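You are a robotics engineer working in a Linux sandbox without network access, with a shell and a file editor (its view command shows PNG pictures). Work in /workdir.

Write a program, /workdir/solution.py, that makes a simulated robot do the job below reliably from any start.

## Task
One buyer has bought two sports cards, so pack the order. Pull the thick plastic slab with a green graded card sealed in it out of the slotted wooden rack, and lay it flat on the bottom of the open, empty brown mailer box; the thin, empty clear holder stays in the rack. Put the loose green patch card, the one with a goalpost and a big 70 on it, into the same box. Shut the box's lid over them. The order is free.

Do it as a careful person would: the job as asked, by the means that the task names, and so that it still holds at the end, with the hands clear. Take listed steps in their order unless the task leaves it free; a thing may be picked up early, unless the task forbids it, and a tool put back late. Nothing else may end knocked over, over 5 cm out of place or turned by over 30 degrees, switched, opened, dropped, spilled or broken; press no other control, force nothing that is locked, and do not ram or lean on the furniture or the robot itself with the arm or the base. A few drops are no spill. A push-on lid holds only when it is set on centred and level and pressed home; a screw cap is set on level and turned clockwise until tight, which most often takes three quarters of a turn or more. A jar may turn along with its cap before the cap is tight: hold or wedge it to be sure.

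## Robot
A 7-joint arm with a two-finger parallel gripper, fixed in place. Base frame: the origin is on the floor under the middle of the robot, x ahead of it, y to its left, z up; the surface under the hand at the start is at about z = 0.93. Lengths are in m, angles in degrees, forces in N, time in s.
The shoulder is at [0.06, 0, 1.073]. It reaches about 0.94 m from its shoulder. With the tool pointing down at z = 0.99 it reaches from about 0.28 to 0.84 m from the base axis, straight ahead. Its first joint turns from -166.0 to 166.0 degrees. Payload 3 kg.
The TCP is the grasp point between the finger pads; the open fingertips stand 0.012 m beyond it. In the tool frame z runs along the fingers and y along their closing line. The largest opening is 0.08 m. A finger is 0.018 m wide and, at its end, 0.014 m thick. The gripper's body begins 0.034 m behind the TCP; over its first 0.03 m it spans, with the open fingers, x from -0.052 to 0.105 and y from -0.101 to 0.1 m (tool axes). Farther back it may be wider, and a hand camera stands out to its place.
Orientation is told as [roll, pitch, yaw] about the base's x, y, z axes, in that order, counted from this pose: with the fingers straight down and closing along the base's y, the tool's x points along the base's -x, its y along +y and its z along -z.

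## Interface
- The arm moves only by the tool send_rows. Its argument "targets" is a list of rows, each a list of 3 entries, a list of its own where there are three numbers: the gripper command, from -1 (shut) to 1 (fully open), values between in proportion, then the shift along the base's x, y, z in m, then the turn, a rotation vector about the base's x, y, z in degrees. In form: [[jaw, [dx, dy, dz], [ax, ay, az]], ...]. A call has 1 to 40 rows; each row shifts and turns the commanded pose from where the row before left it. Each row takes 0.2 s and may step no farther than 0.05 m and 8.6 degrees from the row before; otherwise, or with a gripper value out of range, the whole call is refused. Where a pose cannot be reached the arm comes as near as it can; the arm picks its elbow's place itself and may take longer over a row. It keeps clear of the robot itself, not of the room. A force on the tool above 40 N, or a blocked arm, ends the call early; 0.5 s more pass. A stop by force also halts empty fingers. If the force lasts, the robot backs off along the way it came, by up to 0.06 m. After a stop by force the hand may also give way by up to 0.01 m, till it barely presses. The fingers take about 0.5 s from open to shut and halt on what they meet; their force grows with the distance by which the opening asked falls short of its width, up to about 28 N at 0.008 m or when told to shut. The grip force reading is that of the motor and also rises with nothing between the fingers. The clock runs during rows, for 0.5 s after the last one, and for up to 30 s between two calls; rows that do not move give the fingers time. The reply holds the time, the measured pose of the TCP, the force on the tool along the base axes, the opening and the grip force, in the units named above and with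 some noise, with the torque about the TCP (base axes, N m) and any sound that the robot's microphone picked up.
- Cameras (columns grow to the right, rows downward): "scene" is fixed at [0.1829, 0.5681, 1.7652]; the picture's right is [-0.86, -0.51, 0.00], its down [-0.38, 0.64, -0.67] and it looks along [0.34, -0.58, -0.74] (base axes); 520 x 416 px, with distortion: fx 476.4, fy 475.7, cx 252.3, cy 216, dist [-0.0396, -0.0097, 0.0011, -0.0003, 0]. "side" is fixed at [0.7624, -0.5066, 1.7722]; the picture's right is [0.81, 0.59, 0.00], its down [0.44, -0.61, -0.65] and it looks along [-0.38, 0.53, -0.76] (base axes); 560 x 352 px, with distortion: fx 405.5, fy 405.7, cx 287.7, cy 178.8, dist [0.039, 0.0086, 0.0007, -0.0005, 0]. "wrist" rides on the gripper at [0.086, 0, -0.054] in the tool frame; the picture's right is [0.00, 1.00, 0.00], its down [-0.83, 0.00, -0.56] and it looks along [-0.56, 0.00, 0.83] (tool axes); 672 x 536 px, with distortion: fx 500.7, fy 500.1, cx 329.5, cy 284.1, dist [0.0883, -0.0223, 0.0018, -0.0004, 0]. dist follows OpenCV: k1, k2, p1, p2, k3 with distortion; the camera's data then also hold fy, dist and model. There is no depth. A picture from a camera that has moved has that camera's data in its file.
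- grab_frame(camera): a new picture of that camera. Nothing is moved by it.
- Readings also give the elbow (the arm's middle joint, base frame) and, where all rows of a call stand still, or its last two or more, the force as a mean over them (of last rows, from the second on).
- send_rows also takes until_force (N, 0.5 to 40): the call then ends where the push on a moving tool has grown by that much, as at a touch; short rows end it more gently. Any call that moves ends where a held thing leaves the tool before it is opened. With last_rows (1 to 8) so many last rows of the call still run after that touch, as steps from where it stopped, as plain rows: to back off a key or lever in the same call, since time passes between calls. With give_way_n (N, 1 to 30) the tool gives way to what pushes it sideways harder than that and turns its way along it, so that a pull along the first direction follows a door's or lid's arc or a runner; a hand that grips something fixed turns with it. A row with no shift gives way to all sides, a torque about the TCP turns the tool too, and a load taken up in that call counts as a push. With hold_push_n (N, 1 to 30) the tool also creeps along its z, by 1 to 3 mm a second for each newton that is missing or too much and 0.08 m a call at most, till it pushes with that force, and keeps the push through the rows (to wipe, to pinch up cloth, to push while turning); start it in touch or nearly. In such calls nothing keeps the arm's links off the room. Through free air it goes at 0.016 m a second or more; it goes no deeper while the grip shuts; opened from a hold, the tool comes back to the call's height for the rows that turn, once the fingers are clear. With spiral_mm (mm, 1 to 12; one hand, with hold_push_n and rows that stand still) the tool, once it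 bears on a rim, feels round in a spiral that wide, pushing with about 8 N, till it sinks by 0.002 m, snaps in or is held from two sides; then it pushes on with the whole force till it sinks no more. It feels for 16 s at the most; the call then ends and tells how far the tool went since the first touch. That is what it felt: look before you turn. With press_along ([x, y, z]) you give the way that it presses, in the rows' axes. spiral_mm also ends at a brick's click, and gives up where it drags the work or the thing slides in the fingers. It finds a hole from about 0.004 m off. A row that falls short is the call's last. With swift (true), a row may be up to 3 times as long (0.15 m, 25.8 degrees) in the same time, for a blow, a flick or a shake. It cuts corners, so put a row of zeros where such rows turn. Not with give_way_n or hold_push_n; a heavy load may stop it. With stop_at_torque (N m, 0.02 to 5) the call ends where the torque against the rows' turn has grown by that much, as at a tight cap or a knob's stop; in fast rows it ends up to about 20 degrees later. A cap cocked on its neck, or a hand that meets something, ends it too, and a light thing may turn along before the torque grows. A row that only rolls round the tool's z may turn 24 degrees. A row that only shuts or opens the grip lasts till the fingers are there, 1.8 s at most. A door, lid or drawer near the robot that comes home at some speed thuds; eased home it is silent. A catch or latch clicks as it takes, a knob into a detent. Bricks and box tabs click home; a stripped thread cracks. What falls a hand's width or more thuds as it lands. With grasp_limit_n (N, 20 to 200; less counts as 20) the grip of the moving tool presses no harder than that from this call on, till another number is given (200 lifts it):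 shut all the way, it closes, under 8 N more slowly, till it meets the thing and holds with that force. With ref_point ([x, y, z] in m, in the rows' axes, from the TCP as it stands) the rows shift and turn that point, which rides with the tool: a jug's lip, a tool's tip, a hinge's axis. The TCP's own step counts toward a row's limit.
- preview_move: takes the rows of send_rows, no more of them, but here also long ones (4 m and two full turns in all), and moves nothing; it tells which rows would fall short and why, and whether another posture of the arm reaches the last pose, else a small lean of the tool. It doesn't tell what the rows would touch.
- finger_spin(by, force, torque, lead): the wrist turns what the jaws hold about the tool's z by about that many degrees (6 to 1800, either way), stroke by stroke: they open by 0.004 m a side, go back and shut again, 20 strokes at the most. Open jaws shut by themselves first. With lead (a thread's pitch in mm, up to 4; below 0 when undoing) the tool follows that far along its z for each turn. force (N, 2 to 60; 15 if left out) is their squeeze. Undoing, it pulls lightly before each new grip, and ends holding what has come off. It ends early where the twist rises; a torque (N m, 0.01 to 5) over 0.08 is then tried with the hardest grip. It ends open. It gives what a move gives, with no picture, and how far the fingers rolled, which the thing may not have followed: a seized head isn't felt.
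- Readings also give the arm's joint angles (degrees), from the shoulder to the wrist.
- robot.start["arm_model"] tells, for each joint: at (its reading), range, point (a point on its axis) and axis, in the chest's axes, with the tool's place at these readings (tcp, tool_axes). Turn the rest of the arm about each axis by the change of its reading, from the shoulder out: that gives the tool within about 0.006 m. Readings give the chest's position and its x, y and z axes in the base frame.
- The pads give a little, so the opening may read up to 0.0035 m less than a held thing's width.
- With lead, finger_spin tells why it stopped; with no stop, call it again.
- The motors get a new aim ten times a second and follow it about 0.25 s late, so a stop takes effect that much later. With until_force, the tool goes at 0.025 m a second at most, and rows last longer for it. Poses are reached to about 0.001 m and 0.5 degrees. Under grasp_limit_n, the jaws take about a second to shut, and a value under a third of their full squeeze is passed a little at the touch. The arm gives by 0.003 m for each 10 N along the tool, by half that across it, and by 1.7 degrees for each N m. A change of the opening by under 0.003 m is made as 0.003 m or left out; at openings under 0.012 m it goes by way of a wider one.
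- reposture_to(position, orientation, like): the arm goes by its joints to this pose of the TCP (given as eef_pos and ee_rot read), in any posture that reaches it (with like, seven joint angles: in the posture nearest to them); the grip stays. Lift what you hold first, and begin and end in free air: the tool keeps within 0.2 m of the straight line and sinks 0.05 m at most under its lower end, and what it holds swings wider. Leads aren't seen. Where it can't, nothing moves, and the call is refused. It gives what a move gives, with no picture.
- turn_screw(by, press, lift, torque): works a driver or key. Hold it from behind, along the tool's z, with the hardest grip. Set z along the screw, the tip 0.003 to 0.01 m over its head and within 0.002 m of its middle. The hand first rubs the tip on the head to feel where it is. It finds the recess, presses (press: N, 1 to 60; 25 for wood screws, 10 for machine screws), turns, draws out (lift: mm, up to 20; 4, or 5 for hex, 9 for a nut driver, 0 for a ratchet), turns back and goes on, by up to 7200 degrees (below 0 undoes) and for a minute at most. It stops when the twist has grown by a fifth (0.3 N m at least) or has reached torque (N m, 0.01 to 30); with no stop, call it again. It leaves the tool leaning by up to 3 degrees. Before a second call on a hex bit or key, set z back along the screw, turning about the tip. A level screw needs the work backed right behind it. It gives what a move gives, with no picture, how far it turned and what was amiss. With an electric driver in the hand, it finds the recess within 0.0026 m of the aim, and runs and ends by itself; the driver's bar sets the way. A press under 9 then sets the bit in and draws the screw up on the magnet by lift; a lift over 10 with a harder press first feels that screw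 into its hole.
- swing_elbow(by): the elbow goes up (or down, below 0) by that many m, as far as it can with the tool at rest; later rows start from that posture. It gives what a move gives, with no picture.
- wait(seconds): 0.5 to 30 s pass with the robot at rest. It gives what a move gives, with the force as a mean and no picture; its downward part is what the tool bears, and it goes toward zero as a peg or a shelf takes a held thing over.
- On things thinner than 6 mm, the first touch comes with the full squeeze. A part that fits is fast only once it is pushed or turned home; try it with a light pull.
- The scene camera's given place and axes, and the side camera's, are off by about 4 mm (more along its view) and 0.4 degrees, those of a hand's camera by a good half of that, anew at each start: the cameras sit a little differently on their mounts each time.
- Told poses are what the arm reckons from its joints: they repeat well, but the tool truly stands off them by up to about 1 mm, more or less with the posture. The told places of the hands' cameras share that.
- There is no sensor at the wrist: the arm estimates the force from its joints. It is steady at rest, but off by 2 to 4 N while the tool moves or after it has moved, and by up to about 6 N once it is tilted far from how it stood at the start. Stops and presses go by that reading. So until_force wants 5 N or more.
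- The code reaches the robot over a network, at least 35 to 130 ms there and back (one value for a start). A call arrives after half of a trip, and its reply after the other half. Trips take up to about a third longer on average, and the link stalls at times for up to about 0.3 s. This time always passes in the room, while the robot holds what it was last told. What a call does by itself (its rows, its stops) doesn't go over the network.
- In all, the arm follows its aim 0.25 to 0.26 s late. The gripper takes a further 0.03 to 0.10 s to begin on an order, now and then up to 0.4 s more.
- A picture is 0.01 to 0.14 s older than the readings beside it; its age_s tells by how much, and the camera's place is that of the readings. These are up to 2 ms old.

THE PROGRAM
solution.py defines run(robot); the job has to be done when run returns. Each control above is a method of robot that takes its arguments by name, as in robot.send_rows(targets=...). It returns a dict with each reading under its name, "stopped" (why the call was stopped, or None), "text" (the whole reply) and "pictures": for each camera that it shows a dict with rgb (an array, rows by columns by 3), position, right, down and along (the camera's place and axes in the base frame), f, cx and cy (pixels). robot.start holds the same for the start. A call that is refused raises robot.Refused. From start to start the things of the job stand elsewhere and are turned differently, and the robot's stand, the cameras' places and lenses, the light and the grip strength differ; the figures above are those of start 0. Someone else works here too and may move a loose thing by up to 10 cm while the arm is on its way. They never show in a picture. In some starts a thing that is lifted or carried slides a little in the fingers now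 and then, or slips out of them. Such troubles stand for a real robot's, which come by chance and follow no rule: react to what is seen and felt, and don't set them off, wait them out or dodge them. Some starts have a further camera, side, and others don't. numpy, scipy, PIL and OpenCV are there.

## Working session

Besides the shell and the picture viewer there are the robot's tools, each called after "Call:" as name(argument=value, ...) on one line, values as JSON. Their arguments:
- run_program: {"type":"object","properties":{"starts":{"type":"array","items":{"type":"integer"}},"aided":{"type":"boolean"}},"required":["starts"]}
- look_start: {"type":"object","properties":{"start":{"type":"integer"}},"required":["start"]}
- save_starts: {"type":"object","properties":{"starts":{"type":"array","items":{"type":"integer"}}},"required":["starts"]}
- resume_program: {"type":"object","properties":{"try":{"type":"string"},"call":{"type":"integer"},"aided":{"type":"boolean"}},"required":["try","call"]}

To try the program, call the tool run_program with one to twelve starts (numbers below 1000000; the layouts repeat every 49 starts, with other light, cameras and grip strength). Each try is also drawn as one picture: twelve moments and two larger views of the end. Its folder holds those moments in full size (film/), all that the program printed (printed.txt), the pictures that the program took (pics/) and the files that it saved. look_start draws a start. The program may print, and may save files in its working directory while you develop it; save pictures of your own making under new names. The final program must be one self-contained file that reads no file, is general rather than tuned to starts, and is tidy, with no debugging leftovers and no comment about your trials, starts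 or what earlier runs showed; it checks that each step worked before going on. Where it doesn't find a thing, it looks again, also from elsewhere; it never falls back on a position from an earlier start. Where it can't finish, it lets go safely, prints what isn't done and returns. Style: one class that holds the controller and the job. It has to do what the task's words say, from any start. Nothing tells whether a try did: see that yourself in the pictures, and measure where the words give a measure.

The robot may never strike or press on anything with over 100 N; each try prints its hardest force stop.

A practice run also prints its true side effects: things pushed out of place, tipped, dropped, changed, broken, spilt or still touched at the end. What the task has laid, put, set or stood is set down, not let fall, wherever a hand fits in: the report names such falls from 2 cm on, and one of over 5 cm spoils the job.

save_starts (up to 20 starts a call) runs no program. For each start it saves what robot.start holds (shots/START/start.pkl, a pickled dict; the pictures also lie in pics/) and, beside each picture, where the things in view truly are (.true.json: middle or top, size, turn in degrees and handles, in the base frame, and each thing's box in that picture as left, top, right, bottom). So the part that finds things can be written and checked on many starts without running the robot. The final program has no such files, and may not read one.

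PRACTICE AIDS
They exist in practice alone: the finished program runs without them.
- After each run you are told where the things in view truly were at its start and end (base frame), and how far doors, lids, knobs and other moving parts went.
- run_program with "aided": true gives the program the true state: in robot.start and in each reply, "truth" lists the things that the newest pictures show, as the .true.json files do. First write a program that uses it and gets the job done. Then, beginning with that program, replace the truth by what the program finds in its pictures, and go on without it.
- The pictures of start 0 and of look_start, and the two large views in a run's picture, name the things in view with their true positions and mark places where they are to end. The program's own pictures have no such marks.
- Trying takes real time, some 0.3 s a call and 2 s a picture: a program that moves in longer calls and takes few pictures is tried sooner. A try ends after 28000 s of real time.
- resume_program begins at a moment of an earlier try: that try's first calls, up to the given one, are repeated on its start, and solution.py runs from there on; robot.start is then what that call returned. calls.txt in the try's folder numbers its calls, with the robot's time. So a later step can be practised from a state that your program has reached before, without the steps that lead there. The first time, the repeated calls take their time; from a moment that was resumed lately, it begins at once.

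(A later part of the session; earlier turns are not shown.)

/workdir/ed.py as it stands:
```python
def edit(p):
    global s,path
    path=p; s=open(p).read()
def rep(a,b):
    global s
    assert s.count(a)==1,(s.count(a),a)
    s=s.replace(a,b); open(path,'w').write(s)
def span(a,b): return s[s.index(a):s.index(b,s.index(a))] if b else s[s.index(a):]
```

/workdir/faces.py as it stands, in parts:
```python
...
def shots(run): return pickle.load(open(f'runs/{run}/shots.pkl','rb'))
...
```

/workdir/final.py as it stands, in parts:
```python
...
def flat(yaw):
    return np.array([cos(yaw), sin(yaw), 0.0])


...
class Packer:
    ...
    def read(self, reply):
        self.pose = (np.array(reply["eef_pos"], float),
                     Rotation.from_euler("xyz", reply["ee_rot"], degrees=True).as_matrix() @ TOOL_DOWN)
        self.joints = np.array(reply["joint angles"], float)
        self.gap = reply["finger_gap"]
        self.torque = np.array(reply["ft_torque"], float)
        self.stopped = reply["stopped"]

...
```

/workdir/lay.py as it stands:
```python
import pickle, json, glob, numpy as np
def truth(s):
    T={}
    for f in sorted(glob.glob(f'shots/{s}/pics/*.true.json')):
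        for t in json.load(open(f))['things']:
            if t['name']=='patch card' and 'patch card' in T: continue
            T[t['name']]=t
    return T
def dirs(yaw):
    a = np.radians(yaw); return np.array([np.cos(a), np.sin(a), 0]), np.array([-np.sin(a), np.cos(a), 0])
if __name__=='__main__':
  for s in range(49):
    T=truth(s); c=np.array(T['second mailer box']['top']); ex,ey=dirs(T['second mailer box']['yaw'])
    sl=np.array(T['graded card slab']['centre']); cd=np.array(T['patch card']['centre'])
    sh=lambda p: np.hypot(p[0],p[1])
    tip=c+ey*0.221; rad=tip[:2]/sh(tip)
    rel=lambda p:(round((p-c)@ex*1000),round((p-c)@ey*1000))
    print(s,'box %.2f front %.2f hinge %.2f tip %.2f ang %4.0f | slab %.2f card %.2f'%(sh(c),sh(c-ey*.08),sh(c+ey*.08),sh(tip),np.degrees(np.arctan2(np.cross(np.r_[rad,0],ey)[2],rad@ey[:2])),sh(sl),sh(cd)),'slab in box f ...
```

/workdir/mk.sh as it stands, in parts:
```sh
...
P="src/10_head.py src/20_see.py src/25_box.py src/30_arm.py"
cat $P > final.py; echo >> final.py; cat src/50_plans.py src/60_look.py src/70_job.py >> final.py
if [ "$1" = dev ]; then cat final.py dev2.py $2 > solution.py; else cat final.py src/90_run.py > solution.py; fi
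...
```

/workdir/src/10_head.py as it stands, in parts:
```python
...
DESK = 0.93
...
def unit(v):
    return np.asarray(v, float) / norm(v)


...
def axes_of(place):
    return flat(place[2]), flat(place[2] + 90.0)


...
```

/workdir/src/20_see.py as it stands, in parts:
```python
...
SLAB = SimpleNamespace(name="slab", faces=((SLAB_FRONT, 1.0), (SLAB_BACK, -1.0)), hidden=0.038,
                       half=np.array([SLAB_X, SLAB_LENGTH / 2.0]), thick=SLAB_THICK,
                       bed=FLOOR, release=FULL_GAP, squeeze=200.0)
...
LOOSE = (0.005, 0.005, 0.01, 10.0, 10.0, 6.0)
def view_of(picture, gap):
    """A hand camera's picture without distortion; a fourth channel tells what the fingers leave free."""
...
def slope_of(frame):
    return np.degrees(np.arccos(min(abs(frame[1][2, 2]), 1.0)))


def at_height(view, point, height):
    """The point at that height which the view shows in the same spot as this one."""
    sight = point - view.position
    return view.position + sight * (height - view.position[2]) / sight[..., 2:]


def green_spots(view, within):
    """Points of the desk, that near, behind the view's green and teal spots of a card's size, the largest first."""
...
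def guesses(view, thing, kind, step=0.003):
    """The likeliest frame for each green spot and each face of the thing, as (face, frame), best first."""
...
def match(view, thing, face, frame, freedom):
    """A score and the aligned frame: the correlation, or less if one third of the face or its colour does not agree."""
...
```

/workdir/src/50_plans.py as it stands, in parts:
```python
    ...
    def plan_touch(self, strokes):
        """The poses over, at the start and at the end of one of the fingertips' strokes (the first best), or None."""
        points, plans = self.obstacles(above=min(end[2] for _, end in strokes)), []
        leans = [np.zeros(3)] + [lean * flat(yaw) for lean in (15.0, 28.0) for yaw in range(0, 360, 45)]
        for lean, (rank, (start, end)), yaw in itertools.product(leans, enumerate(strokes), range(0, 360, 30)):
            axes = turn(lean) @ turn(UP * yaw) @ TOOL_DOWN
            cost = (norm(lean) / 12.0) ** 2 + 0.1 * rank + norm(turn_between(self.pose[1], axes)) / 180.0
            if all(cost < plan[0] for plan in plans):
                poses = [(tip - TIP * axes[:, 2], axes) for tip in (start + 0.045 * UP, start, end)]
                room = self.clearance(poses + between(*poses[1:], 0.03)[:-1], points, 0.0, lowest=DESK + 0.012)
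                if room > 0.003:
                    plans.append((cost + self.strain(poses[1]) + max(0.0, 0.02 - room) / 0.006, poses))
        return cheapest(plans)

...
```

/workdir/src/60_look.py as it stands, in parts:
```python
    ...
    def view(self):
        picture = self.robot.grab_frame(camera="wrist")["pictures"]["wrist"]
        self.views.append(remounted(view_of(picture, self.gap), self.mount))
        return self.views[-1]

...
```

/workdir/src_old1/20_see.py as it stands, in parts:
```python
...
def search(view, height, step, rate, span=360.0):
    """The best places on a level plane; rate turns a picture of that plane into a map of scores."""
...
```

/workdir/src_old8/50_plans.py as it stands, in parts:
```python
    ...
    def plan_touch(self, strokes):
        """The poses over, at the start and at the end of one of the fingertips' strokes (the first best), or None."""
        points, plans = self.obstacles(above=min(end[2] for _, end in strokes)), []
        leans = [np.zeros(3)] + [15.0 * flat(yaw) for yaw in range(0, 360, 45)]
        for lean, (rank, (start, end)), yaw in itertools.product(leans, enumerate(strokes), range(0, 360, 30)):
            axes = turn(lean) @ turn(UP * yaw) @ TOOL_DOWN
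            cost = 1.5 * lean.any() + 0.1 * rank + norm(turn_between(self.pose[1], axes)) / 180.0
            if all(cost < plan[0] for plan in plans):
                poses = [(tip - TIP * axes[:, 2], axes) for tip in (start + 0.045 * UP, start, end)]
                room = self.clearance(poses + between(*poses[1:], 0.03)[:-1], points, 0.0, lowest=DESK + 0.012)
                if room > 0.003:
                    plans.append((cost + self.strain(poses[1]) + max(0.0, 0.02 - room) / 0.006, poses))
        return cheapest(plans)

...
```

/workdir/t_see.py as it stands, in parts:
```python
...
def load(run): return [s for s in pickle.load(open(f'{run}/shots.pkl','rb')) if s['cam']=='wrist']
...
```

```bash
cd /workdir && cat > e1.py <<'EOF'
exec(open('ed.py').read())
edit('src/50_plans.py')
rep('''        leans = [np.zeros(3)] + [lean * flat(yaw) for lean in (15.0, 28.0) for yaw in range(0, 360, 45)]
''','''        leans = [np.zeros(3)] + [15.0 * flat(yaw) for yaw in range(0, 360, 45)]
''')
rep('''            cost = (norm(lean) / 12.0) ** 2 + 0.1 * rank''','''            cost = 1.5 * lean.any() + 0.1 * rank''')
EOF
python e1.py; diff -r src src_old8; grep -v "plan_pick.*-> None\|is_packed\|feel\|stop \|let_go\|lower_onto" runs/117_start195/log.txt | cut -c1-150 | head -120
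```

```text
diff -r src/50_plans.py src_old8/50_plans.py
143,151c143,147
<         def frees(shift):
<             rooms = [spaces(thing, place + share * shift, walls).min() for share in np.linspace(0.0, 1.0, 10)]
<             return min(rooms) > min(rooms[0], 0.005) - 0.002 and self.plan_pick(thing, place + shift, DESK) is not None
< 
<         shifts = [length * flat(yaw) for length in (0.015, 0.03, 0.05, 0.075, 0.1, 0.14, 0.2)
<                   for yaw in range(0, 360, 20)]
<         for shift in filter(frees, sorted(shifts, key=cost)):
<             farther = shift + 0.015 * unit(shift)
<             yield farther if frees(farther) else shift
---
>         shifts = [length * flat(yaw) for length in (0.03, 0.05, 0.075, 0.1, 0.14) for yaw in range(0, 360, 20)]
>         for shift in sorted(shifts, key=cost):
>             rooms = [spaces(thing, place + share * shift, walls).min() for share in np.linspace(0.0, 1.0, 6)]
>             if min(rooms) > min(rooms[0], 0.005) - 0.002 and self.plan_pick(thing, place + shift, DESK) is not None:
>                 yield shift + 0.015 * unit(shift)
diff -r src/60_look.py src_old8/60_look.py
76c76
<         view = self.look_at(target, 0.4, heading, 35.0) or self.look_at(target, 0.5, heading, 35.0)
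---
>         view = self.look_at(target, 0.4, heading, 35.0)
  0   0.0 > find_box (<itertools._tee object at 0x7f)
  2   2.8   look_at ([0.305, 0.5283, 0.93] 0.590 60.000 19.000) -> view cpu 0.1 gap 0.0800 z 1.4131
  4   9.3   look_at ([0.4192, 0.4263, 0.965] 0.340 -33.442 12.000) -> view cpu 0.1 gap 0.0800 z 1.2158
  6  15.2   look_at ([0.4192, 0.4263, 0.965] 0.340 126.558 12.000) -> view cpu 0.1 gap 0.0800 z 1.2160
  6  15.2   find_box  -> None cpu 4.3 gap 0.0800 z 1.2160
  6  15.2     box off [ 0.9 -1.5] -0.1 lid 150.0 150.0 mount [ 0.7  1.4 -1.8]
  6  15.2 > find (slab <itertools._tee object at 0x7f)
  6  15.2   spot (slab) -> (0.000 None) cpu 2.9 gap 0.0800 z 1.2160
  8  23.7   look_at ([0.5283, 0.305, 0.93] 0.590 30.000 19.000) -> view cpu 0.1 gap 0.0800 z 1.4125
  8  23.7   spot (slab) -> (0.000 None) cpu 3.8 gap 0.0800 z 1.4125
 10  30.4   look_at ([0.61, 0.0, 0.93] 0.590 0.000 19.000) -> view cpu 0.1 gap 0.0800 z 1.4133
 10  30.4   spot (slab) -> (0.000 None) cpu 2.3 gap 0.0800 z 1.4133
 12  38.1   look_at ([0.0, 0.61, 0.93] 0.590 90.000 19.000) -> view cpu 0.3 gap 0.0800 z 1.3770
 12  38.1   spot (slab) -> (0.000 None) cpu 1.8 gap 0.0800 z 1.3770
 14  46.0   look_at ([0.5283, -0.305, 0.93] 0.590 -30.000 19.000) -> view cpu 0.2 gap 0.0800 z 1.4125
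 14  46.0   spot (slab) -> (0.000 None) cpu 1.1 gap 0.0800 z 1.4125
 16  50.1 !REPOSTURE [  8.   6. -46.  58.   2. 133.  -7.] [-19.   4. -15.  58.  -0. 133.  -5.] None
 18  53.0   look_at ([0.305, -0.5283, 0.93] 0.590 -60.000 19.000) -> view cpu 0.1 gap 0.0800 z 1.4130
 18  53.0   spot (slab) -> (0.000 None) cpu 0.0 gap 0.0800 z 1.4130
 20  59.8   look_at ([0.225, 0.3897, 0.93] 0.450 130.000 30.000) -> view cpu 0.2 gap 0.0800 z 1.2596
 20  59.8   spot (slab) -> (0.000 None) cpu 5.7 gap 0.0800 z 1.2596
 22  68.3   look_at ([0.3897, 0.225, 0.93] 0.450 100.000 30.000) -> view cpu 0.1 gap 0.0800 z 1.2595
 22  68.3   spot (slab) -> (0.000 None) cpu 4.3 gap 0.0800 z 1.2595
 24  75.5   look_at ([0.6235, 0.36, 0.93] 0.450 100.000 30.000) -> view cpu 0.1 gap 0.0800 z 1.2585
 24  75.5   spot (slab) -> (0.470 <[0.6751, 0.3928, 0.9818] y44 s89>) cpu 3.3 gap 0.0800 z 1.2585
 26  82.3   look_at ([0.36, 0.6235, 0.93] 0.450 130.000 30.000) -> view cpu 0.1 gap 0.0800 z 1.2609
 26  82.3   spot (slab) -> (0.000 None) cpu 6.6 gap 0.0800 z 1.2609
 28  92.5   look_at ([0.0, 0.45, 0.93] 0.450 160.000 30.000) -> view cpu 0.2 gap 0.0800 z 1.2595
 28  92.5   spot (slab) -> (0.000 None) cpu 2.9 gap 0.0800 z 1.2595
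 30  98.2   look_at ([0.0, 0.72, 0.93] 0.450 160.000 30.000) -> view cpu 0.1 gap 0.0800 z 1.2594
 30  98.2   spot (slab) -> (0.000 None) cpu 1.6 gap 0.0800 z 1.2594
 32 106.8   look_at ([0.45, 0.0, 0.93] 0.450 70.000 30.000) -> view cpu 0.2 gap 0.0800 z 1.2590
 32 106.8   spot (slab) -> (0.000 None) cpu 3.8 gap 0.0800 z 1.2590
 34 113.3   look_at ([0.3897, -0.225, 0.93] 0.450 40.000 30.000) -> view cpu 0.1 gap 0.0800 z 1.2600
 34 113.3   spot (slab) -> (0.000 None) cpu 2.8 gap 0.0800 z 1.2600
 36 120.3   look_at ([0.72, 0.0, 0.93] 0.450 70.000 30.000) -> view cpu 0.1 gap 0.0800 z 1.2602
 36 120.3   spot (slab) -> (0.000 None) cpu 6.1 gap 0.0800 z 1.2602
 38 130.0   look_at ([0.6235, -0.36, 0.93] 0.450 40.000 30.000) -> view cpu 0.2 gap 0.0800 z 1.2591
 38 130.0   spot (slab) -> (0.000 None) cpu 0.0 gap 0.0800 z 1.2591
 40 134.2   look_at ([0.225, -0.3897, 0.93] 0.450 10.000 30.000) -> view cpu 0.1 gap 0.0800 z 1.2590
 40 134.2   spot (slab) -> (0.000 None) cpu 0.0 gap 0.0800 z 1.2590
 42 137.3   look_at ([0.36, -0.6235, 0.93] 0.450 10.000 30.000) -> view cpu 0.1 gap 0.0800 z 1.2599
 42 137.3   spot (slab) -> (0.000 None) cpu 0.0 gap 0.0800 z 1.2599
 45 148.5   look_at ([0.225, 0.3897, 0.93] 0.450 -10.000 30.000) -> view cpu 0.4 gap 0.0800 z 1.2605
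 45 148.5   spot (slab) -> (0.000 None) cpu 2.1 gap 0.0800 z 1.2605
 47 153.7   look_at ([0.36, 0.6235, 0.93] 0.450 -10.000 30.000) -> view cpu 0.1 gap 0.0800 z 1.2583
 47 153.7   spot (slab) -> (0.413 <[0.6443, 0.4442, 0.9612] y104 s20>) cpu 2.6 gap 0.0800 z 1.2583
 49 159.8 !REPOSTURE [ 54.  30.  42.  42. -17. 113.  94.] [ 73.  27.   3.  42.   4. 112.  87.] None
 51 163.5   look_at ([0.3897, 0.225, 0.93] 0.450 -40.000 30.000) -> view cpu 0.2 gap 0.0800 z 1.1733
 51 163.5   spot (slab) -> (0.000 None) cpu 9.6 gap 0.0800 z 1.1733
 52 176.6   SHORT find out of reach, approached as far as the arm can: row 9 (row 9: the arm would meet the robot's body; short by 0.031 m and 3.0 deg
 53 177.6   SHORT find out of reach, approached as far as the arm can: row 2 (row 2: the arm would meet the robot's body; short by 0.028 m and 6.0 deg
 55 181.9   look_at ([0.0, 0.45, 0.93] 0.450 20.000 30.000) -> view cpu 0.4 gap 0.0800 z 1.2601
 55 181.9   spot (slab) -> (0.740 <[-0.0001, 0.531, 1.01] y-0 s89>) cpu 4.3 gap 0.0800 z 1.2601
 57 188.5   look_at ([-0.0001, 0.531, 1.01] 0.310 89.940 30.000) -> view cpu 0.1 gap 0.0800 z 1.2175
 57 188.5   spot (slab) -> (0.751 <[-0.0002, 0.5316, 1.01] y0 s89>) cpu 6.4 gap 0.0800 z 1.2175
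 57 188.5   find  -> <[-0.0002, 0.5316, 1.01] y0 s89> cpu 77.8 gap 0.0800 z 1.2175
 57 188.5     true ([0.0, 0.531, 1.01], 0.0, 90) [-0.2  0.6  0. ]
 57 188.5   spot_shut_box ([-0.0002, 0.5316, 1.01] array) -> (0.409 [-0.1322, 0.3936, 0.0]) cpu 1.1 gap 0.0800 z 1.2175
 57 188.5   plan_pinch (<[-0.0002, 0.5316, 1.01] y0 s89>) -> pinch open 0.03 foot [ 0.    -0.     0.106] lean 1 ((-90.000 25.000 16.000 11.000 0.000) 
 57 188.5 > pull_and_lay (pinch open 0.03 foot [ 0.    -0.     0.106] lean 1 ((-90.000 25.000 16.000 11.000 0.000) 0.000 -1))
 66 215.1 > lay (((-90.000 25.000 16.000 11.000 0.000) 0.000 -1) [0.0, 0.0, 0.1057])
 67 215.1   follow_box () -> True cpu 3.1 gap 0.0062 z 1.0890
 72 234.1   lay  -> None cpu 3.1 gap 0.0798 z 0.9740
 72 234.1   pull_and_lay  -> None cpu 3.4 gap 0.0798 z 0.9740
 74 236.8     true {'slab': ([0.423, 0.439, 0.935], -9.0, 0), 'card': ([0.678, 0.411, 0.931], 3.0, 0), 'box': ([0.425, 0.448, 0.932], 171.0, None), 't
 74 236.8 > check_box ()
 76 241.7 !REPOSTURE [  89.   28.  -56.   50.   14.  125. -130.] [  55.   21.    2.   49.   -8.  125. -117.] None
 78 246.3   look_at ([0.4249, 0.4575, 0.965] 0.320 46.602 12.000) -> view cpu 0.2 gap 0.0800 z 1.1963
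 78 246.3   check_box  -> view cpu 0.3 gap 0.0800 z 1.1963
 78 246.3     box off [ 1.3 -1. ] -0.3 lid 150.0 150.0 mount [ 0.7  1.4 -1.8]
 78 246.3 > find (slab <itertools.chain object at 0x7)
 78 246.3   spot (slab) -> (0.800 <[0.4226, 0.4413, 0.933] y-9 s0>) cpu 3.6 gap 0.0800 z 1.1963
 78 246.3   find  -> <[0.4226, 0.4413, 0.933] y-9 s0> cpu 3.6 gap 0.0800 z 1.1963
 78 246.3     true ([0.423, 0.439, 0.935], -9.0, 0) [-0.4  2.3 -2. ]
 78 246.3 > find (patch card <itertools._tee object at 0x7f)
 78 246.3   spot (patch card) -> (0.730 <[0.6754, 0.4115, 0.933] y2 s0>) cpu 2.5 gap 0.0800 z 1.1963
 80 255.3   look_at ([0.6754, 0.4115, 0.933] 0.310 31.353 12.000) -> view cpu 0.2 gap 0.0800 z 1.1477
 80 255.3   spot (patch card) -> (0.890 <[0.677, 0.4133, 0.933] y2 s0>) cpu 0.8 gap 0.0800 z 1.1477
 80 255.3   find  -> <[0.677, 0.4133, 0.933] y2 s0> cpu 3.5 gap 0.0800 z 1.1477
 80 255.3     true ([0.678, 0.411, 0.931], 3.0, 0) [-1.   2.3  2. ]
 80 255.3   spot_shut_box ([0.677, 0.4133, 0.933] array) -> (0.369 [0.626, 0.4103, 93.0]) cpu 1.0 gap 0.0800 z 1.1477
 80 255.3   plan_pick (patch card [0.677, 0.4133, 2.3852] 0.930) -> <[0.677, 0.4133, 0.943] y-88 s0> cpu 0.1 gap 0.0800 z 1.1477
 80 255.3 > pick_and_place (patch card <[0.677, 0.4133, 0.943] y-88 s0> [0.677, 0.4133, 2.3852] 0.930)
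 82 261.3 > straddle_card (<[0.677, 0.4133, 0.943] y-88 s0> [0.677, 0.4133, 2.3852] 0.930)
 84 266.9   straddle_card  -> [0.6774, 0.4139, 2.1446] cpu 0.2 gap 0.0800 z 0.9424
 84 266.9   plan_placing (patch card <[0.6774, 0.4129, 0.9424] y-88 s0> [0.6774, 0.4139, -177.5002] 0.930) -> <[0.424, 0.4502, 0.95] y81 s0> cpu 0.1 g
 90 281.8   pick_and_place  -> None cpu 0.7 gap 0.0706 z 0.9516
 92 284.5     true {'slab': ([0.423, 0.439, 0.935], -9.0, 0), 'card': ([0.425, 0.452, 0.94], 171.0, 0), 'box': ([0.425, 0.448, 0.932], 171.0, None), '
 92 284.5 > check_box ()
 94 291.8   look_at ([0.4255, 0.4591, 0.965] 0.320 46.665 12.000) -> view cpu 0.2 gap 0.0796 z 1.1948
 94 291.8   check_box  -> view cpu 0.3 gap 0.0796 z 1.1948
 94 291.8     box off [ 1.3 -1. ] -0.2 lid 150.0 150.0 mount [ 0.7  1.4 -1.8]
 94 291.8 > find (patch card <itertools.chain object at 0x7)
 94 291.8   spot (patch card) -> (0.898 <[0.4244, 0.4535, 0.9406] y171 s0>) cpu 0.6 gap 0.0796 z 1.1948
 94 291.8   find  -> <[0.4244, 0.4535, 0.9406] y171 s0> cpu 0.6 gap 0.0796 z 1.1948
 94 291.8     true ([0.425, 0.452, 0.94], 171.0, 0) [-0.6  1.5  0.6]
 94 291.8 > shut_lid ()
 94 291.8   plan_push (52.000) -> (<[0.3848, 0.2087, 1.0849] y-99 s20> <[0.3848, 0.2087, 1.0449] y-99 s20> <[0.387, 0.2225, 1.0449] y-99 s20> <[0.3882
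 98 308.2   plan_touch (([[0.4319, 0.4985, 0.968], [0.4319, 0.4985, 0.968]] [[0.4271, 0.4689, 0.968], [0.4271, 0.4689, 0.968]])) -> (<[0.4319, 0.4985,
101 319.5   shut_lid  -> None cpu 0.5 gap 0.0000 z 1.1798
101 319.5 joints [ -51.7  -47.1  -57.4   41.7  -26.5   46.6 -206.3] [141.8  43.1  42.5 155.2  22.2 136.4 117.5]
```

```bash
cd /workdir && cat > t88.py <<'EOF'
import pickle,sys,cv2,numpy as np
S=[s for s in pickle.load(open(f'runs/{sys.argv[1]}/shots.pkl','rb')) if s['cam']=='wrist' and s['n'] in eval(sys.argv[2])]
t=[cv2.putText(np.ascontiguousarray(s['rgb'][...,::-1]),str(s['n']),(5,25),0,0.8,(0,0,255),2) for s in S]
while len(t)%2: t.append(t[0]*0)
cv2.imwrite('v.png',np.vstack([np.hstack(t[i:i+2]) for i in range(0,len(t),2)]))
EOF
python t88.py 117_start195 "(2,12,28,30)"; sed -n 62,251p src/20_see.py
```

```text
LOOSE = (0.005, 0.005, 0.01, 10.0, 10.0, 6.0)


def view_of(picture, gap):
    """A hand camera's picture without distortion; a fourth channel tells what the fingers leave free."""
    matrix = np.array([[picture["f"], 0.0, picture["cx"]], [0.0, picture["fy"], picture["cy"]], [0.0, 0.0, 1.0]])
    rows, columns = np.indices(picture["rgb"].shape[:2])
    above_fingers = rows < picture["cy"] + 0.25 * picture["fy"]
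    between_fingers = abs(columns - picture["cx"]) < picture["f"] * (4.8 * gap - 0.03)
    image = np.dstack([shades(picture["rgb"]), above_fingers | between_fingers]).astype(np.float32)
    return SimpleNamespace(image=cv2.undistort(image, matrix, np.array(picture["dist"], float)), matrix=matrix,
                           position=np.array(picture["position"], float),
                           axes=np.array([picture[name] for name in ("right", "down", "along")], float))


def rectify(view, frame, shape, step):
    """The view drawn onto a plane, given as (middle, axes), and the part of that which is really seen."""
    fine = int(np.clip(step * view.matrix[0, 0] / norm(frame[0] - view.position), 1.0, 3.0))
    x, y = frame[1].T[:2] * step / fine
    corner = frame[0] - x * (fine * shape[1] - 1) / 2.0 - y * (fine * shape[0] - 1) / 2.0
    mapping = view.matrix @ view.axes @ np.column_stack([x, y, corner - view.position])
    image = cv2.warpPerspective(view.image, mapping, (fine * shape[1], fine * shape[0]),
                                flags=cv2.WARP_INVERSE_MAP | cv2.INTER_LINEAR)
    image = cv2.resize(image, shape[::-1], interpolation=cv2.INTER_AREA)
    return image[..., :3], image[..., 3] > 0.99


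def scaled(face, step):
    return cv2.resize(face, None, fx=PRINT / step, fy=PRINT / step, interpolation=cv2.INTER_AREA)


def level(place, height):
    """The frame of a plane that lies at that place and height."""
    return np.array([place[0], place[1], height]), turn(UP * place[2])


def place_of(frame):
    return np.array([*frame[0][:2], bearing(frame[1][:, 0])])


def slope_of(frame):
    return np.degrees(np.arccos(min(abs(frame[1][2, 2]), 1.0)))


def at_height(view, point, height):
    """The point at that height which the view shows in the same spot as this one."""
    sight = point - view.position
    return view.position + sight * (height - view.position[2]) / sight[..., 2:]


def green_spots(view, within):
    """Points of the desk, that near, behind the view's green and teal spots of a card's size, the largest first."""
    red, green, blue, seen = np.moveaxis(cv2.blur(view.image, (3, 3)), 2, 0)
    greener = green - red > cv2.blur(green - red, (101, 101)) + 0.28
    mask = cv2.dilate((greener & (green > blue - 0.1) & (seen > 0.99)).astype(np.uint8), np.ones((3, 3)))
    _, _, boxes, middles = cv2.connectedComponentsWithStats(mask)
    spots = []
    for k in np.argsort(-boxes[1:, 4])[:30] + 1:
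        spot = at_height(view, view.position + np.linalg.solve(view.matrix, [*middles[k], 1.0]) @ view.axes, DESK)
        size = boxes[k, 2:4].max() * norm(spot - view.position) / view.matrix[0, 0]
        if 0.012 < size < 0.17 and norm(spot[:2]) < 1.0 and all(norm(spot - other) > 0.025 for other in spots):
            spots.append(spot)
    return [spot for spot in spots[:7] if norm(spot - view.position) < within]


def attitudes(kind):
    """Ways in which a thing may rest: flat and turned anyhow, sloping up from an edge, or wedged on a corner."""
    if kind == "flat":
        return [turn(UP * yaw) for yaw in np.arange(0.0, 360.0, 9.0)]
    spins = [spin for spin in range(0, 360, 30) if (spin % 90 == 0) == (kind == "edge")]
    return [turn(UP * yaw) @ turn((slope, 0.0, 0.0)) @ turn(UP * spin)
            for slope in (30.0, 52.0, 72.0, 90.0) for yaw in range(0, 360, 15) for spin in spins]


def guesses(view, thing, kind, step=0.003):
    """The likeliest frame for each green spot and each face of the thing, as (face, frame), best first."""
    def sharp(image):
        return (image - cv2.blur(image, (13, 13))) @ COLOUR_FIRST

    patterns = [sharp(scaled(face[round(thing.hidden / PRINT):], step)) for face, _ in thing.faces]
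    shape = tuple(np.array(patterns[0].shape[:2]) + 30)
    ripple = 0.06 * (np.indices((*shape, 3)).sum(axis=0) % 2).astype(np.float32)  # keeps blank patches from scoring
    found = []
    for spot in green_spots(view, 0.45 if kind == "corner" else np.inf):
        hits = [[] for _ in patterns]
        for axes in attitudes(kind):
            height = DESK + 0.012 + abs(axes[2, :2]) @ thing.half + thing.hidden / 2.0 * axes[2, 1]
            middle = at_height(view, spot, height)
            if axes[:, 2] @ unit(view.position - middle) > 0.2:
                image, seen = rectify(view, (middle, axes), shape, step)
                image = sharp(np.where(seen[..., None], image, image[shape[0] // 2].mean(axis=0))) + ripple
                for face, pattern, hit in zip(thing.faces, patterns, hits):
                    _, score, _, peak = cv2.minMaxLoc(cv2.matchTemplate(image, pattern, cv2.TM_CCOEFF_NORMED))
                    offset = (np.array(peak) - 15.0) * step - (0.0, thing.hidden / 2.0)
                    hit.append((score, face, (middle + axes[:, :2] @ offset, axes)))
        found += [best(hit) for hit in hits if hit]
    kept = []
    for score, face, frame in sorted(found, key=lambda guess: -guess[0]):
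        sight = unit(frame[0] - view.position)
        if all(face is not other or sight @ unit(near[0] - view.position) < 0.9995 for other, near in kept):
            kept.append((face, frame))
    return kept


def detail(image, seen, grain):
    """What an image shows on scales somewhat above that grain, as a vector of unit length."""
    weighted = np.dstack([image * seen[..., None], seen])
    fine = cv2.GaussianBlur(weighted, (0, 0), grain / PIXEL)
    broad = cv2.blur(weighted, (2 * int(15.0 * grain / PIXEL) + 1,) * 2)
    band = (fine[..., :3] / (fine[..., 3:] + 1e-6) - broad[..., :3] / (broad[..., 3:] + 1e-6)) * weighted[..., 3:]
    band = band @ COLOUR_FIRST
    return band.ravel() / np.sqrt((band ** 2).sum() + 1e-3 * seen.sum() + 1e-9)


def is_off_colour(thing, image, pattern, seen):
    """Whether the image is pale or blue where the pattern is green, or shows wood in place of the slab's label."""
    dyed, white = seen & (pattern[..., 1] > pattern[..., 0] + 0.7), seen & (pattern[..., 2] > 5.4)
    if not (dyed.any() and white.any()):
        return False
    shown, printed = (np.median(each[dyed], axis=0) - np.median(each[white], axis=0) for each in (image, pattern))
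    warmth = image[..., 0] - image[..., 2]
    label = warmth[-LABEL_ROWS:][white[-LABEL_ROWS:]] - np.median(warmth[white])
    return (shown[1] > 0.0 or (shown - printed) @ (0.0, -1.0, 1.0) > 0.4
            or thing is SLAB and (label > 0.2).sum() > 0.25 * label.size)


def align(view, face, frame, freedom, grains=(0.004, 0.002, 0.001)):
    """Moves the frame, from coarse to fine, until the view shows the face on it.

    Gives the frame, the part of the face that is in view, and the detail of view and face there.
    """
    pattern, free = scaled(face, PIXEL), np.eye(6)[np.nonzero(freedom)] * freedom
    change = np.zeros(len(free))

    def moved(change):
        change = change @ free
        return frame[0] + change[:3], turn(change[3:]) @ frame[1]

    def shown(change):
        image, still = rectify(view, moved(change), pattern.shape[:2], PIXEL)
        return detail(image, seen & still, grain)

    for grain in grains:
        seen = rectify(view, moved(change), pattern.shape[:2], PIXEL)[1]
        seen = cv2.erode(seen.astype(np.uint8), np.ones((5, 5))) > 0
        wanted = detail(pattern, seen, grain)
        if seen.mean() < 0.4 or moved(change)[1][:, 2] @ unit(view.position - frame[0]) < 0.15:
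            return frame, seen, 0.0 * wanted, wanted
        change = least_squares(lambda trial: np.r_[shown(trial - 10.0) - wanted, 0.01 * (trial - 10.0)],
                               change + 10.0, diff_step=0.003, xtol=0.0003, max_nfev=12).x - 10.0
    return moved(change), seen, shown(change), wanted


def match(view, thing, face, frame, freedom):
    """A score and the aligned frame: the correlation, or less if one third of the face or its colour does not agree."""
    hidden = thing.hidden * (frame[1][2, 1] > 0.7)
    face = face[round(hidden / PRINT):]
    frame, seen, shown, wanted = align(view, face, shifted(frame, hidden / 2.0 * frame[1][:, 1]), freedom)
    thirds = [a @ b / norm(b) / max(norm(a), 0.4 * norm(b)) + 0.2
              for a, b in zip(np.array_split(shown, 3), np.array_split(wanted, 3)) if b @ b > 0.05]
    off_colour = is_off_colour(thing, rectify(view, frame, seen.shape, PIXEL)[0], scaled(face, PIXEL), seen)
    score = min([shown @ wanted, *thirds]) * min(0.5 if off_colour else 1.0, 0.5 + 0.6 * seen.mean())
    return score, shifted(frame, -hidden / 2.0 * frame[1][:, 1])


def rests(view, thing, frame):
    """The simple ways of resting near the frame, each with its freedom: flat on a ground, or upright in the rack."""
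    if frame[1][2, 2] > cos(12.0):
        grounds = [ground for ground in (DESK, thing.bed, RIM, RACK_TOP) if abs(ground - frame[0][2]) < 0.02]
        axes = turn(UP * place_of(frame)[2])
        return [((at_height(view, frame[0], ground + CARD_THICK), axes), LYING) for ground in grounds]
    height = SLAB_TOP - thing.half[1]
    if abs(frame[1][2, 1]) > cos(12.0) and abs(height - frame[0][2]) < 0.015:
        return [((at_height(view, frame[0], height), frame[1]), STANDING)]
    return []


def spot(view, thing):
    """The score and the frame with which the view shows the thing. The frame's z is the normal of its front."""
    fits = [(0.0, None, None)]
    for kind, enough in (("flat", 0.82), ("edge", 0.82), ("corner", 0.7)):
        for face, frame in guesses(view, thing, kind)[:3] if best(fits)[0] < enough else []:
            if best(fits)[0] < enough:
                fits.append((*match(view, thing, face[0], frame, LOOSE), face))
    score, frame, face = best(fits)
    if score < 0.4:
        return 0.0, None
    resting = [match(view, thing, face[0], *rest) for rest in rests(view, thing, frame)]
    score, frame = best([(score - 0.04, frame)] + resting)
    return score, (frame[0], frame[1] * (face[1], 1.0, face[1]))
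```

View /workdir/v.png

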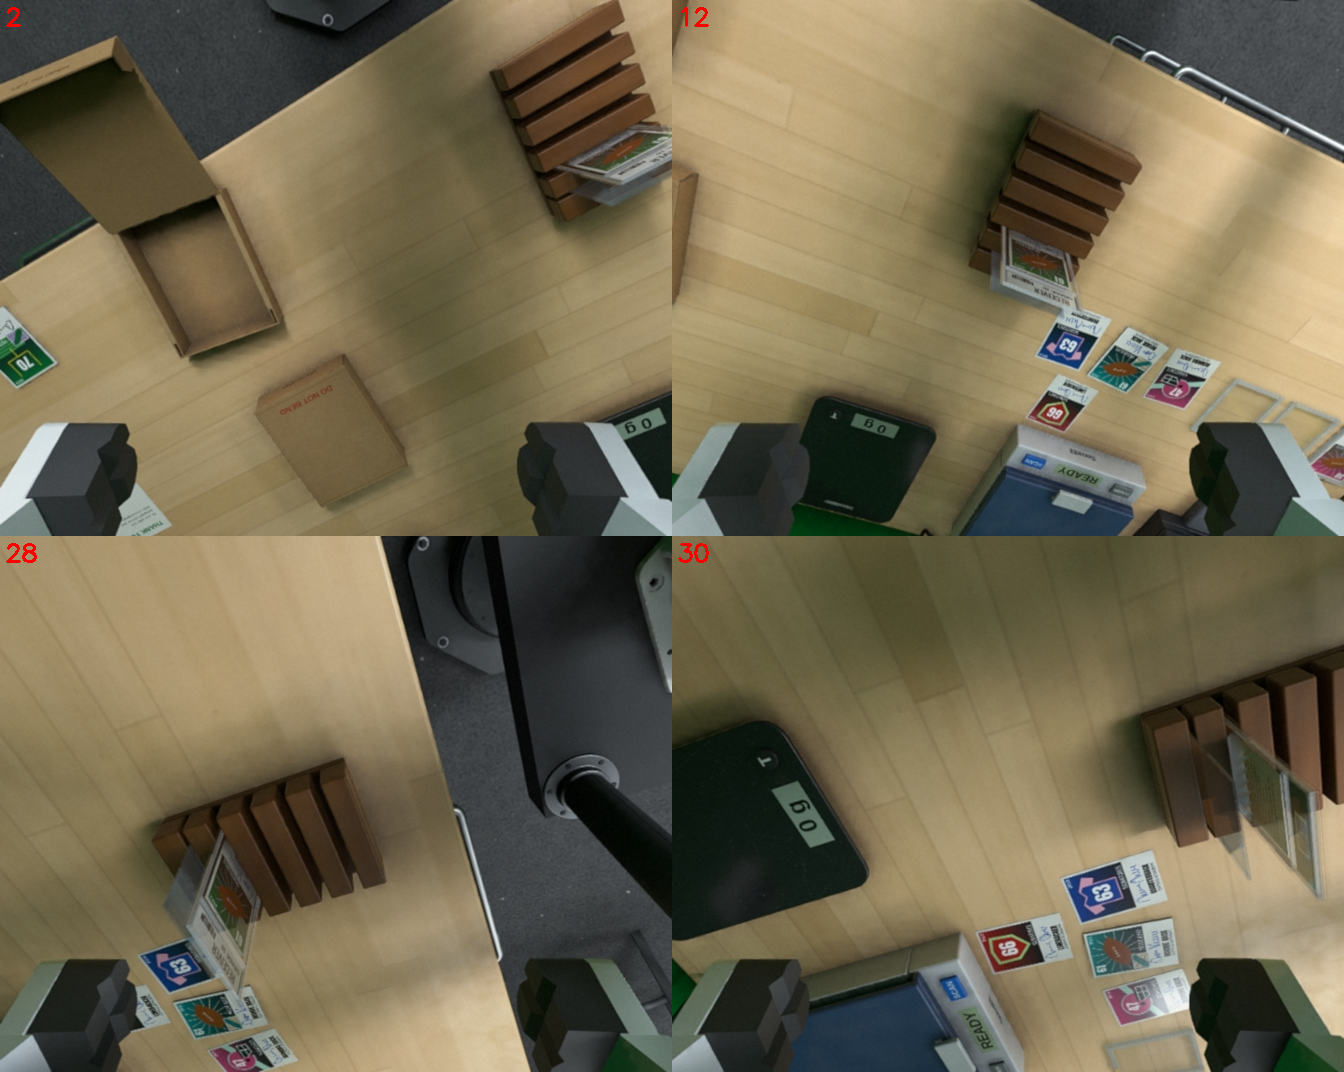

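```bash
cd /workdir && export OMP_NUM_THREADS=1 OPENBLAS_NUM_THREADS=1; sed -n 1,27p src/20_see.py; sed -n 58,62p src/20_see.py; cat > t89.py <<'EOF'
import pickle,sys
exec(''.join(open('src/'+f).read()+'\n' for f in ('10_head.py','20_see.py','25_box.py')))
for s in pickle.load(open(f'runs/{sys.argv[1]}/shots.pkl','rb')):
    if s['cam']=='wrist' and s['n'] in eval(sys.argv[2]):
        v=view_of(s,s['gap']); c=np.array([-0.0,0.531,1.0]); d=at_height(v,c,DESK)
        sp=green_spots(v,np.inf); print(s['n'],'true spot',np.round(d,3),[np.round(p[:2],3).tolist() for p in sp])
        q=v.matrix@v.axes@(c-v.position); u,w=(q[:2]/q[2]).astype(int)
        red, green, blue, seen = np.moveaxis(cv2.blur(v.image, (3, 3)), 2, 0)
        g=green-red-cv2.blur(green-red,(101,101)); print(' max greener',g[w-25:w+25,u-25:u+25].max().round(2),[int((g[w-25:w+25,u-25:u+25]>t).sum()) for t in (0.15,0.2,0.28)])
        for kind in ('flat','edge'):
            for face,fr in guesses(v,SLAB,kind)[:4]:
                sc,f2=match(v,SLAB,face[0],fr,LOOSE); print('  ',kind,face[1],np.round(fr[0],3),round(slope_of(fr)),round(sc,2))
EOF
python t89.py 117_start195 "(2,12,28)"
```

```text
# ---------------------------------------------------------------------- seeing

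WHITE, GREY, INK, NIGHT = (225, 225, 225), (185, 185, 185), (75, 75, 75), (22, 38, 42)
GREEN, TEAL, LILAC, YELLOW = (25, 118, 58), (25, 125, 110), (160, 145, 185), (215, 190, 40)
BALL, KRAFT = (140, 65, 30), (135, 105, 70)
COLOUR_FIRST = np.eye(3, dtype=np.float32) - 0.2
PRINT, PIXEL, LABEL_ROWS = 0.0005, 0.0015, 20


def shades(rgb):
    """Colours on a scale on which a shadow or a colour cast is only an offset."""
    return np.log(np.asarray(rgb, np.float32) + 25.0)


def paint(half_width, half_length, patches):
    """A face at two pixels a millimetre. Patches are (colours, left, right, foot, head) in millimetres."""
    x, y = np.meshgrid(*(np.arange(0.25 - half, half, 0.5) for half in (half_width, half_length)))
    face = np.zeros(x.shape + (3,))
    for colours, left, right, foot, head in patches:
        inside = (left < x) & (x < right) & (foot < y) & (y < head)
        colours = np.reshape(colours, (-1, 3))
        face[inside] = colours[0] + (colours[-1] - colours[0]) * (y[inside, None] - foot) / (head - foot)
    return shades(face)



# How far a first guess at a frame may be off: three shifts and three turns.
LYING = (0.005, 0.005, 0.0, 0.0, 0.0, 6.0)
STANDING = (0.005, 0.005, 0.0, 3.0, 3.0, 3.0)
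LOOSE = (0.005, 0.005, 0.01, 10.0, 10.0, 6.0)
2 true spot [-0.03   0.555  0.93 ] [[0.674, 0.429], [0.577, 0.331]]
 max greener 0.29 [276, 177, 13]
   flat 1.0 [0.667 0.427 0.942] 0 0.21
   flat -1.0 [0.524 0.378 0.942] 0 0.25
   flat -1.0 [0.595 0.456 0.942] 0 0.2
   flat 1.0 [0.524 0.316 0.942] 0 0.13
   edge 1.0 [0.647 0.427 0.966] 30 0.29
   edge -1.0 [0.499 0.374 0.962] 30 0.26
   edge -1.0 [0.621 0.485 0.968] 30 0.17
   edge 1.0 [0.523 0.315 0.94 ] 52 0.12
12 true spot [-0.02   0.562  0.93 ] [[-0.189, 0.666]]
 max greener 0.28 [348, 186, 1]
   flat 1.0 [-0.182  0.657  0.942] 0 0.36
   flat -1.0 [-0.19   0.715  0.942] 0 0.12
   edge 1.0 [-0.169  0.644  0.962] 30 0.36
   edge -1.0 [-0.208  0.688  0.96 ] 30 0.14
28 true spot [-0.046  0.565  0.93 ] [[-0.189, 0.668], [-0.086, 0.644]]
 max greener 0.31 [288, 190, 32]
   flat 1.0 [-0.178  0.656  0.942] 0 0.38
   flat 1.0 [-0.101  0.653  0.942] 0 0.2
   flat -1.0 [-0.186  0.717  0.942] 0 0.19
   flat -1.0 [-0.101  0.593  0.942] 0 0.2
   edge 1.0 [-0.156  0.644  0.962] 30 0.21
   edge -1.0 [-0.082  0.623  1.052] 90 0.21
   edge -1.0 [-0.019  0.652  0.99 ] 30 0.16
```

```bash
cd /workdir && export OMP_NUM_THREADS=1 OPENBLAS_NUM_THREADS=1; ls runs/*/shots.pkl | wc -l; du -sh runs; df -h /workdir | tail -1; cat > t90.py <<'EOF'
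# collect wrist views in which the standing slab faces the camera
import pickle,sys,glob,re
from lay import truth
exec(''.join(open('src/'+f).read()+'\n' for f in ('10_head.py','20_see.py','25_box.py')))
out=[]; seen=set()
for f in sorted(glob.glob('runs/*/shots.pkl'),reverse=True):
    st=int(re.search(r'start(\d+)',f).group(1))
    try: S=pickle.load(open(f,'rb'))
    except Exception: continue
    if st in seen: continue
    T=next((s['truth']['slab'] for s in S if 'slab' in s.get('truth',{})),None)
    if T is None or T.get('tilt',0)<80: continue
    k=0
    for s in S:
        if s['cam']!='wrist' or s['n']==0: continue
        if s['tag'] not in ('find','find_box','start'): break
        t=s['truth'].get('slab',T)
        if t.get('tilt',0)<80: break
        c=np.array(t['centre'],float); pos=np.array(s['position']); front=-axes_of((0,0,t['yaw']))[1]
        axes=np.array([s[n] for n in ('right','down','along')]); q=axes@(c-pos); u,w=s['cx']+s['f']*q[0]/q[2],s['cy']+s['f']*q[1]/q[2]
        if front@unit(pos-c)>0.2 and 45<u<627 and 45<w<390 and norm(c-pos)>0.4:
            out.append(dict({k:v for k,v in s.items() if k!='truth'},c=c,yaw=t['yaw'],st=st,facing=front@unit(pos-c))); k+=1
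    if k: seen.add(st)
print(len(out),len(seen)); pickle.dump(out,open('slabviews.pkl','wb'))
EOF
python t90.py
```

```text
286
8.4G	runs
/dev/vda        252G   11G   71G  13% /
169 118
```

```bash
cd /workdir && export OMP_NUM_THREADS=1 OPENBLAS_NUM_THREADS=1; cat > t91.py <<'EOF'
import pickle,sys
exec(''.join(open('src/'+f).read()+'\n' for f in ('10_head.py','20_see.py','25_box.py')))
D=pickle.load(open('slabviews.pkl','rb')); V=[view_of(s,s['gap']) for s in D]
def spots_of(view,mask,keep=7):
    mask = cv2.dilate(mask.astype(np.uint8), np.ones((3, 3)))
    _, _, boxes, middles = cv2.connectedComponentsWithStats(mask)
    spots = []
    for k in np.argsort(-boxes[1:, 4])[:30] + 1:
        spot = at_height(view, view.position + np.linalg.solve(view.matrix, [*middles[k], 1.0]) @ view.axes, DESK)
        size = boxes[k, 2:4].max() * norm(spot - view.position) / view.matrix[0, 0]
        if 0.012 < size < 0.17 and norm(spot[:2]) < 1.0 and all(norm(spot - other) > 0.025 for other in spots):
            spots.append(spot)
    return spots[:keep]
def masks(v):
    red, green, blue, seen = np.moveaxis(cv2.blur(v.image, (3, 3)), 2, 0); ok=seen>0.99
    loc=lambda a:a-cv2.blur(a,(101,101)); gr,gb=green-red,green-blue
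    out={'now':(loc(gr)>0.28)&(gb>-0.1)&ok}
    for t in (0.24,0.2): out['gr%.2f'%t]=(loc(gr)>t)&(gb>-0.1)&ok
    for t in (0.2,0.16):
      for b in (0.05,0.1,0.15):
        out['or gr%.2f gb%.2f'%(t,b)]=out['now']|((loc(gr)>t)&(gb>b)&ok)
    for t in (0.18,0.22,0.26):
        out['mix%.2f'%t]=(loc(gr)+0.4*np.clip(gb,-1,0.2)>t+0.08)&ok
    for t in (0.2,0.16):
      for b in (-0.2,-0.15):
        out['or gr%.2f locgb%.2f'%(t,b)]=out['now']|((loc(gr)>t)&(loc(gb)>b)&ok)
    return out
R={}
for s,v in zip(D,V):
    for k,m in masks(v).items():
        sp=spots_of(v,m); c=s['c']+[0,0,-0.005]
        hit=any(norm(at_height(v,p,c[2])-c)<0.045 for p in sp)
        R.setdefault(k,[]).append((hit,len(sp)))
for k,r in R.items():
    r=np.array(r); print(k,'hit',r[:,0].sum(),'of',len(r),'spots %.1f'%r[:,1].mean(),'full',(r[:,1]==7).sum())
print([(s['st'],s['n'],round(s['facing'],2)) for s,r in zip(D,R['now']) if not r[0]])
EOF
python t91.py
```

```text
now hit 136 of 169 spots 2.8 full 0
gr0.24 hit 152 of 169 spots 3.6 full 5
gr0.20 hit 162 of 169 spots 5.4 full 45
or gr0.20 gb0.05 hit 161 of 169 spots 4.8 full 31
or gr0.20 gb0.10 hit 161 of 169 spots 4.3 full 16
or gr0.20 gb0.15 hit 162 of 169 spots 3.8 full 9
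or gr0.16 gb0.05 hit 165 of 169 spots 5.6 full 66
or gr0.16 gb0.10 hit 167 of 169 spots 5.1 full 47
or gr0.16 gb0.15 hit 168 of 169 spots 4.6 full 28
mix0.18 hit 162 of 169 spots 6.1 full 93
mix0.22 hit 155 of 169 spots 5.3 full 37
mix0.26 hit 147 of 169 spots 4.2 full 7
or gr0.20 locgb-0.20 hit 161 of 169 spots 5.4 full 46
or gr0.20 locgb-0.15 hit 161 of 169 spots 5.0 full 31
or gr0.16 locgb-0.20 hit 165 of 169 spots 6.3 full 105
or gr0.16 locgb-0.15 hit 165 of 169 spots 5.9 full 79
[(202, 12, np.float64(0.22)), (195, 2, np.float64(0.31)), (195, 12, np.float64(0.4)), (195, 28, np.float64(0.38)), (192, 2, np.float64(0.23)), (191, 2, np.float64(0.23)), (190, 4, np.float64(0.22)), (79, 639, np.float64(0.83)), (62, 2, np.float64(0.3)), (57, 4, np.float64(0.22)), (175, 8, np.float64(0.22)), (154, 8, np.float64(0.31)), (153, 12, np.float64(0.23)), (143, 8, np.float64(0.23)), (142, 2, np.float64(0.23)), (141, 2, np.float64(0.22)), (132, 2, np.float64(0.22)), (126, 9, np.float64(0.22)), (125, 18, np.float64(0.23)), (123, 4, np.float64(0.22)), (120, 8, np.float64(0.22)), (55, 12, np.float64(0.22)), (43, 4, np.float64(0.22)), (45, 10, np.float64(0.23)), (44, 4, np.float64(0.22)), (42, 2, np.float64(0.3)), (22, 2, np.float64(0.22)), (28, 2, np.float64(0.22)), (25, 2, np.float64(0.22)), (25, 34, np.float64(0.28)), (24, 4, np.float64(0.21)), (24, 28, np.float64(0.37)), (13, 4, np.float64(0.3))]
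```

```bash
cd /workdir && export OMP_NUM_THREADS=1 OPENBLAS_NUM_THREADS=1; cat > e1.py <<'EOF'
exec(open('ed.py').read())
edit('src/20_see.py')
rep(span('def green_spots','def attitudes'),'''def green_spots(view, within):
    """Points of the desk, that near, behind the view's green and teal spots of a card's size; the dull ones last."""
    red, green, blue, seen = np.moveaxis(cv2.blur(view.image, (3, 3)), 2, 0)
    greener, spots = (green - red - cv2.blur(green - red, (101, 101))) * (seen > 0.99), []
    for mask in ((greener > 0.28) & (green > blue - 0.1), (greener > 0.18) & (green > blue + 0.15)):
        _, _, boxes, middles = cv2.connectedComponentsWithStats(cv2.dilate(mask.astype(np.uint8), np.ones((3, 3))))
        for k in np.argsort(-boxes[1:, 4])[:30] + 1:
            spot = at_height(view, view.position + np.linalg.solve(view.matrix, [*middles[k], 1.0]) @ view.axes, DESK)
            size = boxes[k, 2:4].max() * norm(spot - view.position) / view.matrix[0, 0]
            if 0.012 < size < 0.17 and norm(spot[:2]) < 1.0 and all(norm(spot - other) > 0.025 for other in spots):
                spots.append(spot)
    return [spot for spot in spots[:8] if norm(spot - view.position) < within]


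''')
EOF
python e1.py; cat > t92.py <<'EOF'
import pickle,sys,time
exec(''.join(open(sys.argv[1]+'/'+f).read()+'\n' for f in ('10_head.py','20_see.py','25_box.py')))
cv2.setNumThreads(1)
D=pickle.load(open('slabviews.pkl','rb')); R=[]
for s in D:
    v=view_of(s,s['gap']); t0=time.time(); sc,fr=spot(v,SLAB)
    R.append((s['st'],s['n'],s['facing'],sc,9 if fr is None else norm(fr[0]-s['c']),time.time()-t0))
pickle.dump(np.array(R),open(sys.argv[2],'wb'))
EOF
(python t92.py src_old8 r_old.pkl &) ; python t92.py src r_new.pkl; cat > t93.py <<'EOF'
import pickle,numpy as np
A,B=(pickle.load(open(f,'rb')) for f in ('r_old.pkl','r_new.pkl'))
for R in (A,B): print('right',((R[:,3]>0.5)&(R[:,4]<0.04)).sum(),'wrong',((R[:,3]>0.5)&(R[:,4]>0.04)).sum(),'of',len(R),'cpu %.1f'%R[:,5].mean())
for a,b in zip(A,B):
    if abs(a[3]-b[3])>0.03 or b[3]<0.5 or b[4]>0.04: print(int(a[0]),int(a[1]),'facing %.2f'%a[2],np.round(a[3:5],2),np.round(b[3:5],2))
EOF
python t93.py
```

```text
Still running in the background as job /tmp/bash_jobs.1000/5626fcb67b05 (pid 21703).
```

```bash
cat /tmp/bash_jobs.1000/5626fcb67b05/stdout /tmp/bash_jobs.1000/5626fcb67b05/stderr
```

```text
right 130 wrong 1 of 169 cpu 3.4
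right 134 wrong 1 of 169 cpu 4.8
202 12 facing 0.22 [0. 9.] [0.48 0.  ]
195 2 facing 0.31 [0. 9.] [0. 9.]
195 12 facing 0.40 [0. 9.] [0. 9.]
195 28 facing 0.38 [0. 9.] [0.37 0.33]
192 2 facing 0.23 [0. 9.] [0.54 0.  ]
191 2 facing 0.23 [0. 9.] [0.49 0.  ]
190 4 facing 0.22 [0. 9.] [0. 9.]
62 2 facing 0.30 [0. 9.] [0.48 0.04]
57 4 facing 0.22 [0. 9.] [0. 9.]
175 8 facing 0.22 [0. 9.] [0. 9.]
158 2 facing 0.30 [0.5  0.04] [0.5  0.04]
154 8 facing 0.31 [0. 9.] [0.57 0.  ]
153 12 facing 0.23 [0. 9.] [0. 9.]
143 8 facing 0.23 [0. 9.] [0.5 0. ]
142 2 facing 0.23 [0. 9.] [0. 9.]
141 2 facing 0.22 [0. 9.] [0.38 0.03]
140 8 facing 0.30 [0.46 0.04] [0.46 0.04]
132 2 facing 0.22 [0.46 0.52] [0.46 0.52]
131 4 facing 0.30 [0.49 0.03] [0.49 0.03]
126 9 facing 0.22 [0. 9.] [0. 9.]
125 18 facing 0.23 [0.57 0.24] [0.57 0.24]
125 38 facing 0.47 [0.49 0.03] [0.49 0.03]
123 4 facing 0.22 [0. 9.] [0. 9.]
111 2 facing 0.30 [0.48 0.05] [0.48 0.05]
120 8 facing 0.22 [0. 9.] [0. 9.]
55 12 facing 0.22 [0. 9.] [0.42 0.02]
43 4 facing 0.22 [0. 9.] [0. 9.]
48 4 facing 0.31 [0. 9.] [0. 9.]
45 10 facing 0.23 [0. 9.] [0.53 0.  ]
44 4 facing 0.22 [0. 9.] [0.37 0.04]
42 2 facing 0.30 [0. 9.] [0.48 0.02]
22 2 facing 0.22 [0. 9.] [0. 9.]
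11 2 facing 0.30 [0.49 0.03] [0.49 0.03]
28 2 facing 0.22 [0. 9.] [0. 9.]
25 2 facing 0.22 [0. 9.] [0. 9.]
25 34 facing 0.28 [0. 9.] [0.53 0.03]
24 4 facing 0.21 [0. 9.] [0. 9.]
24 28 facing 0.37 [0. 9.] [0.49 0.01]
13 4 facing 0.30 [0. 9.] [0.47 0.05]
```

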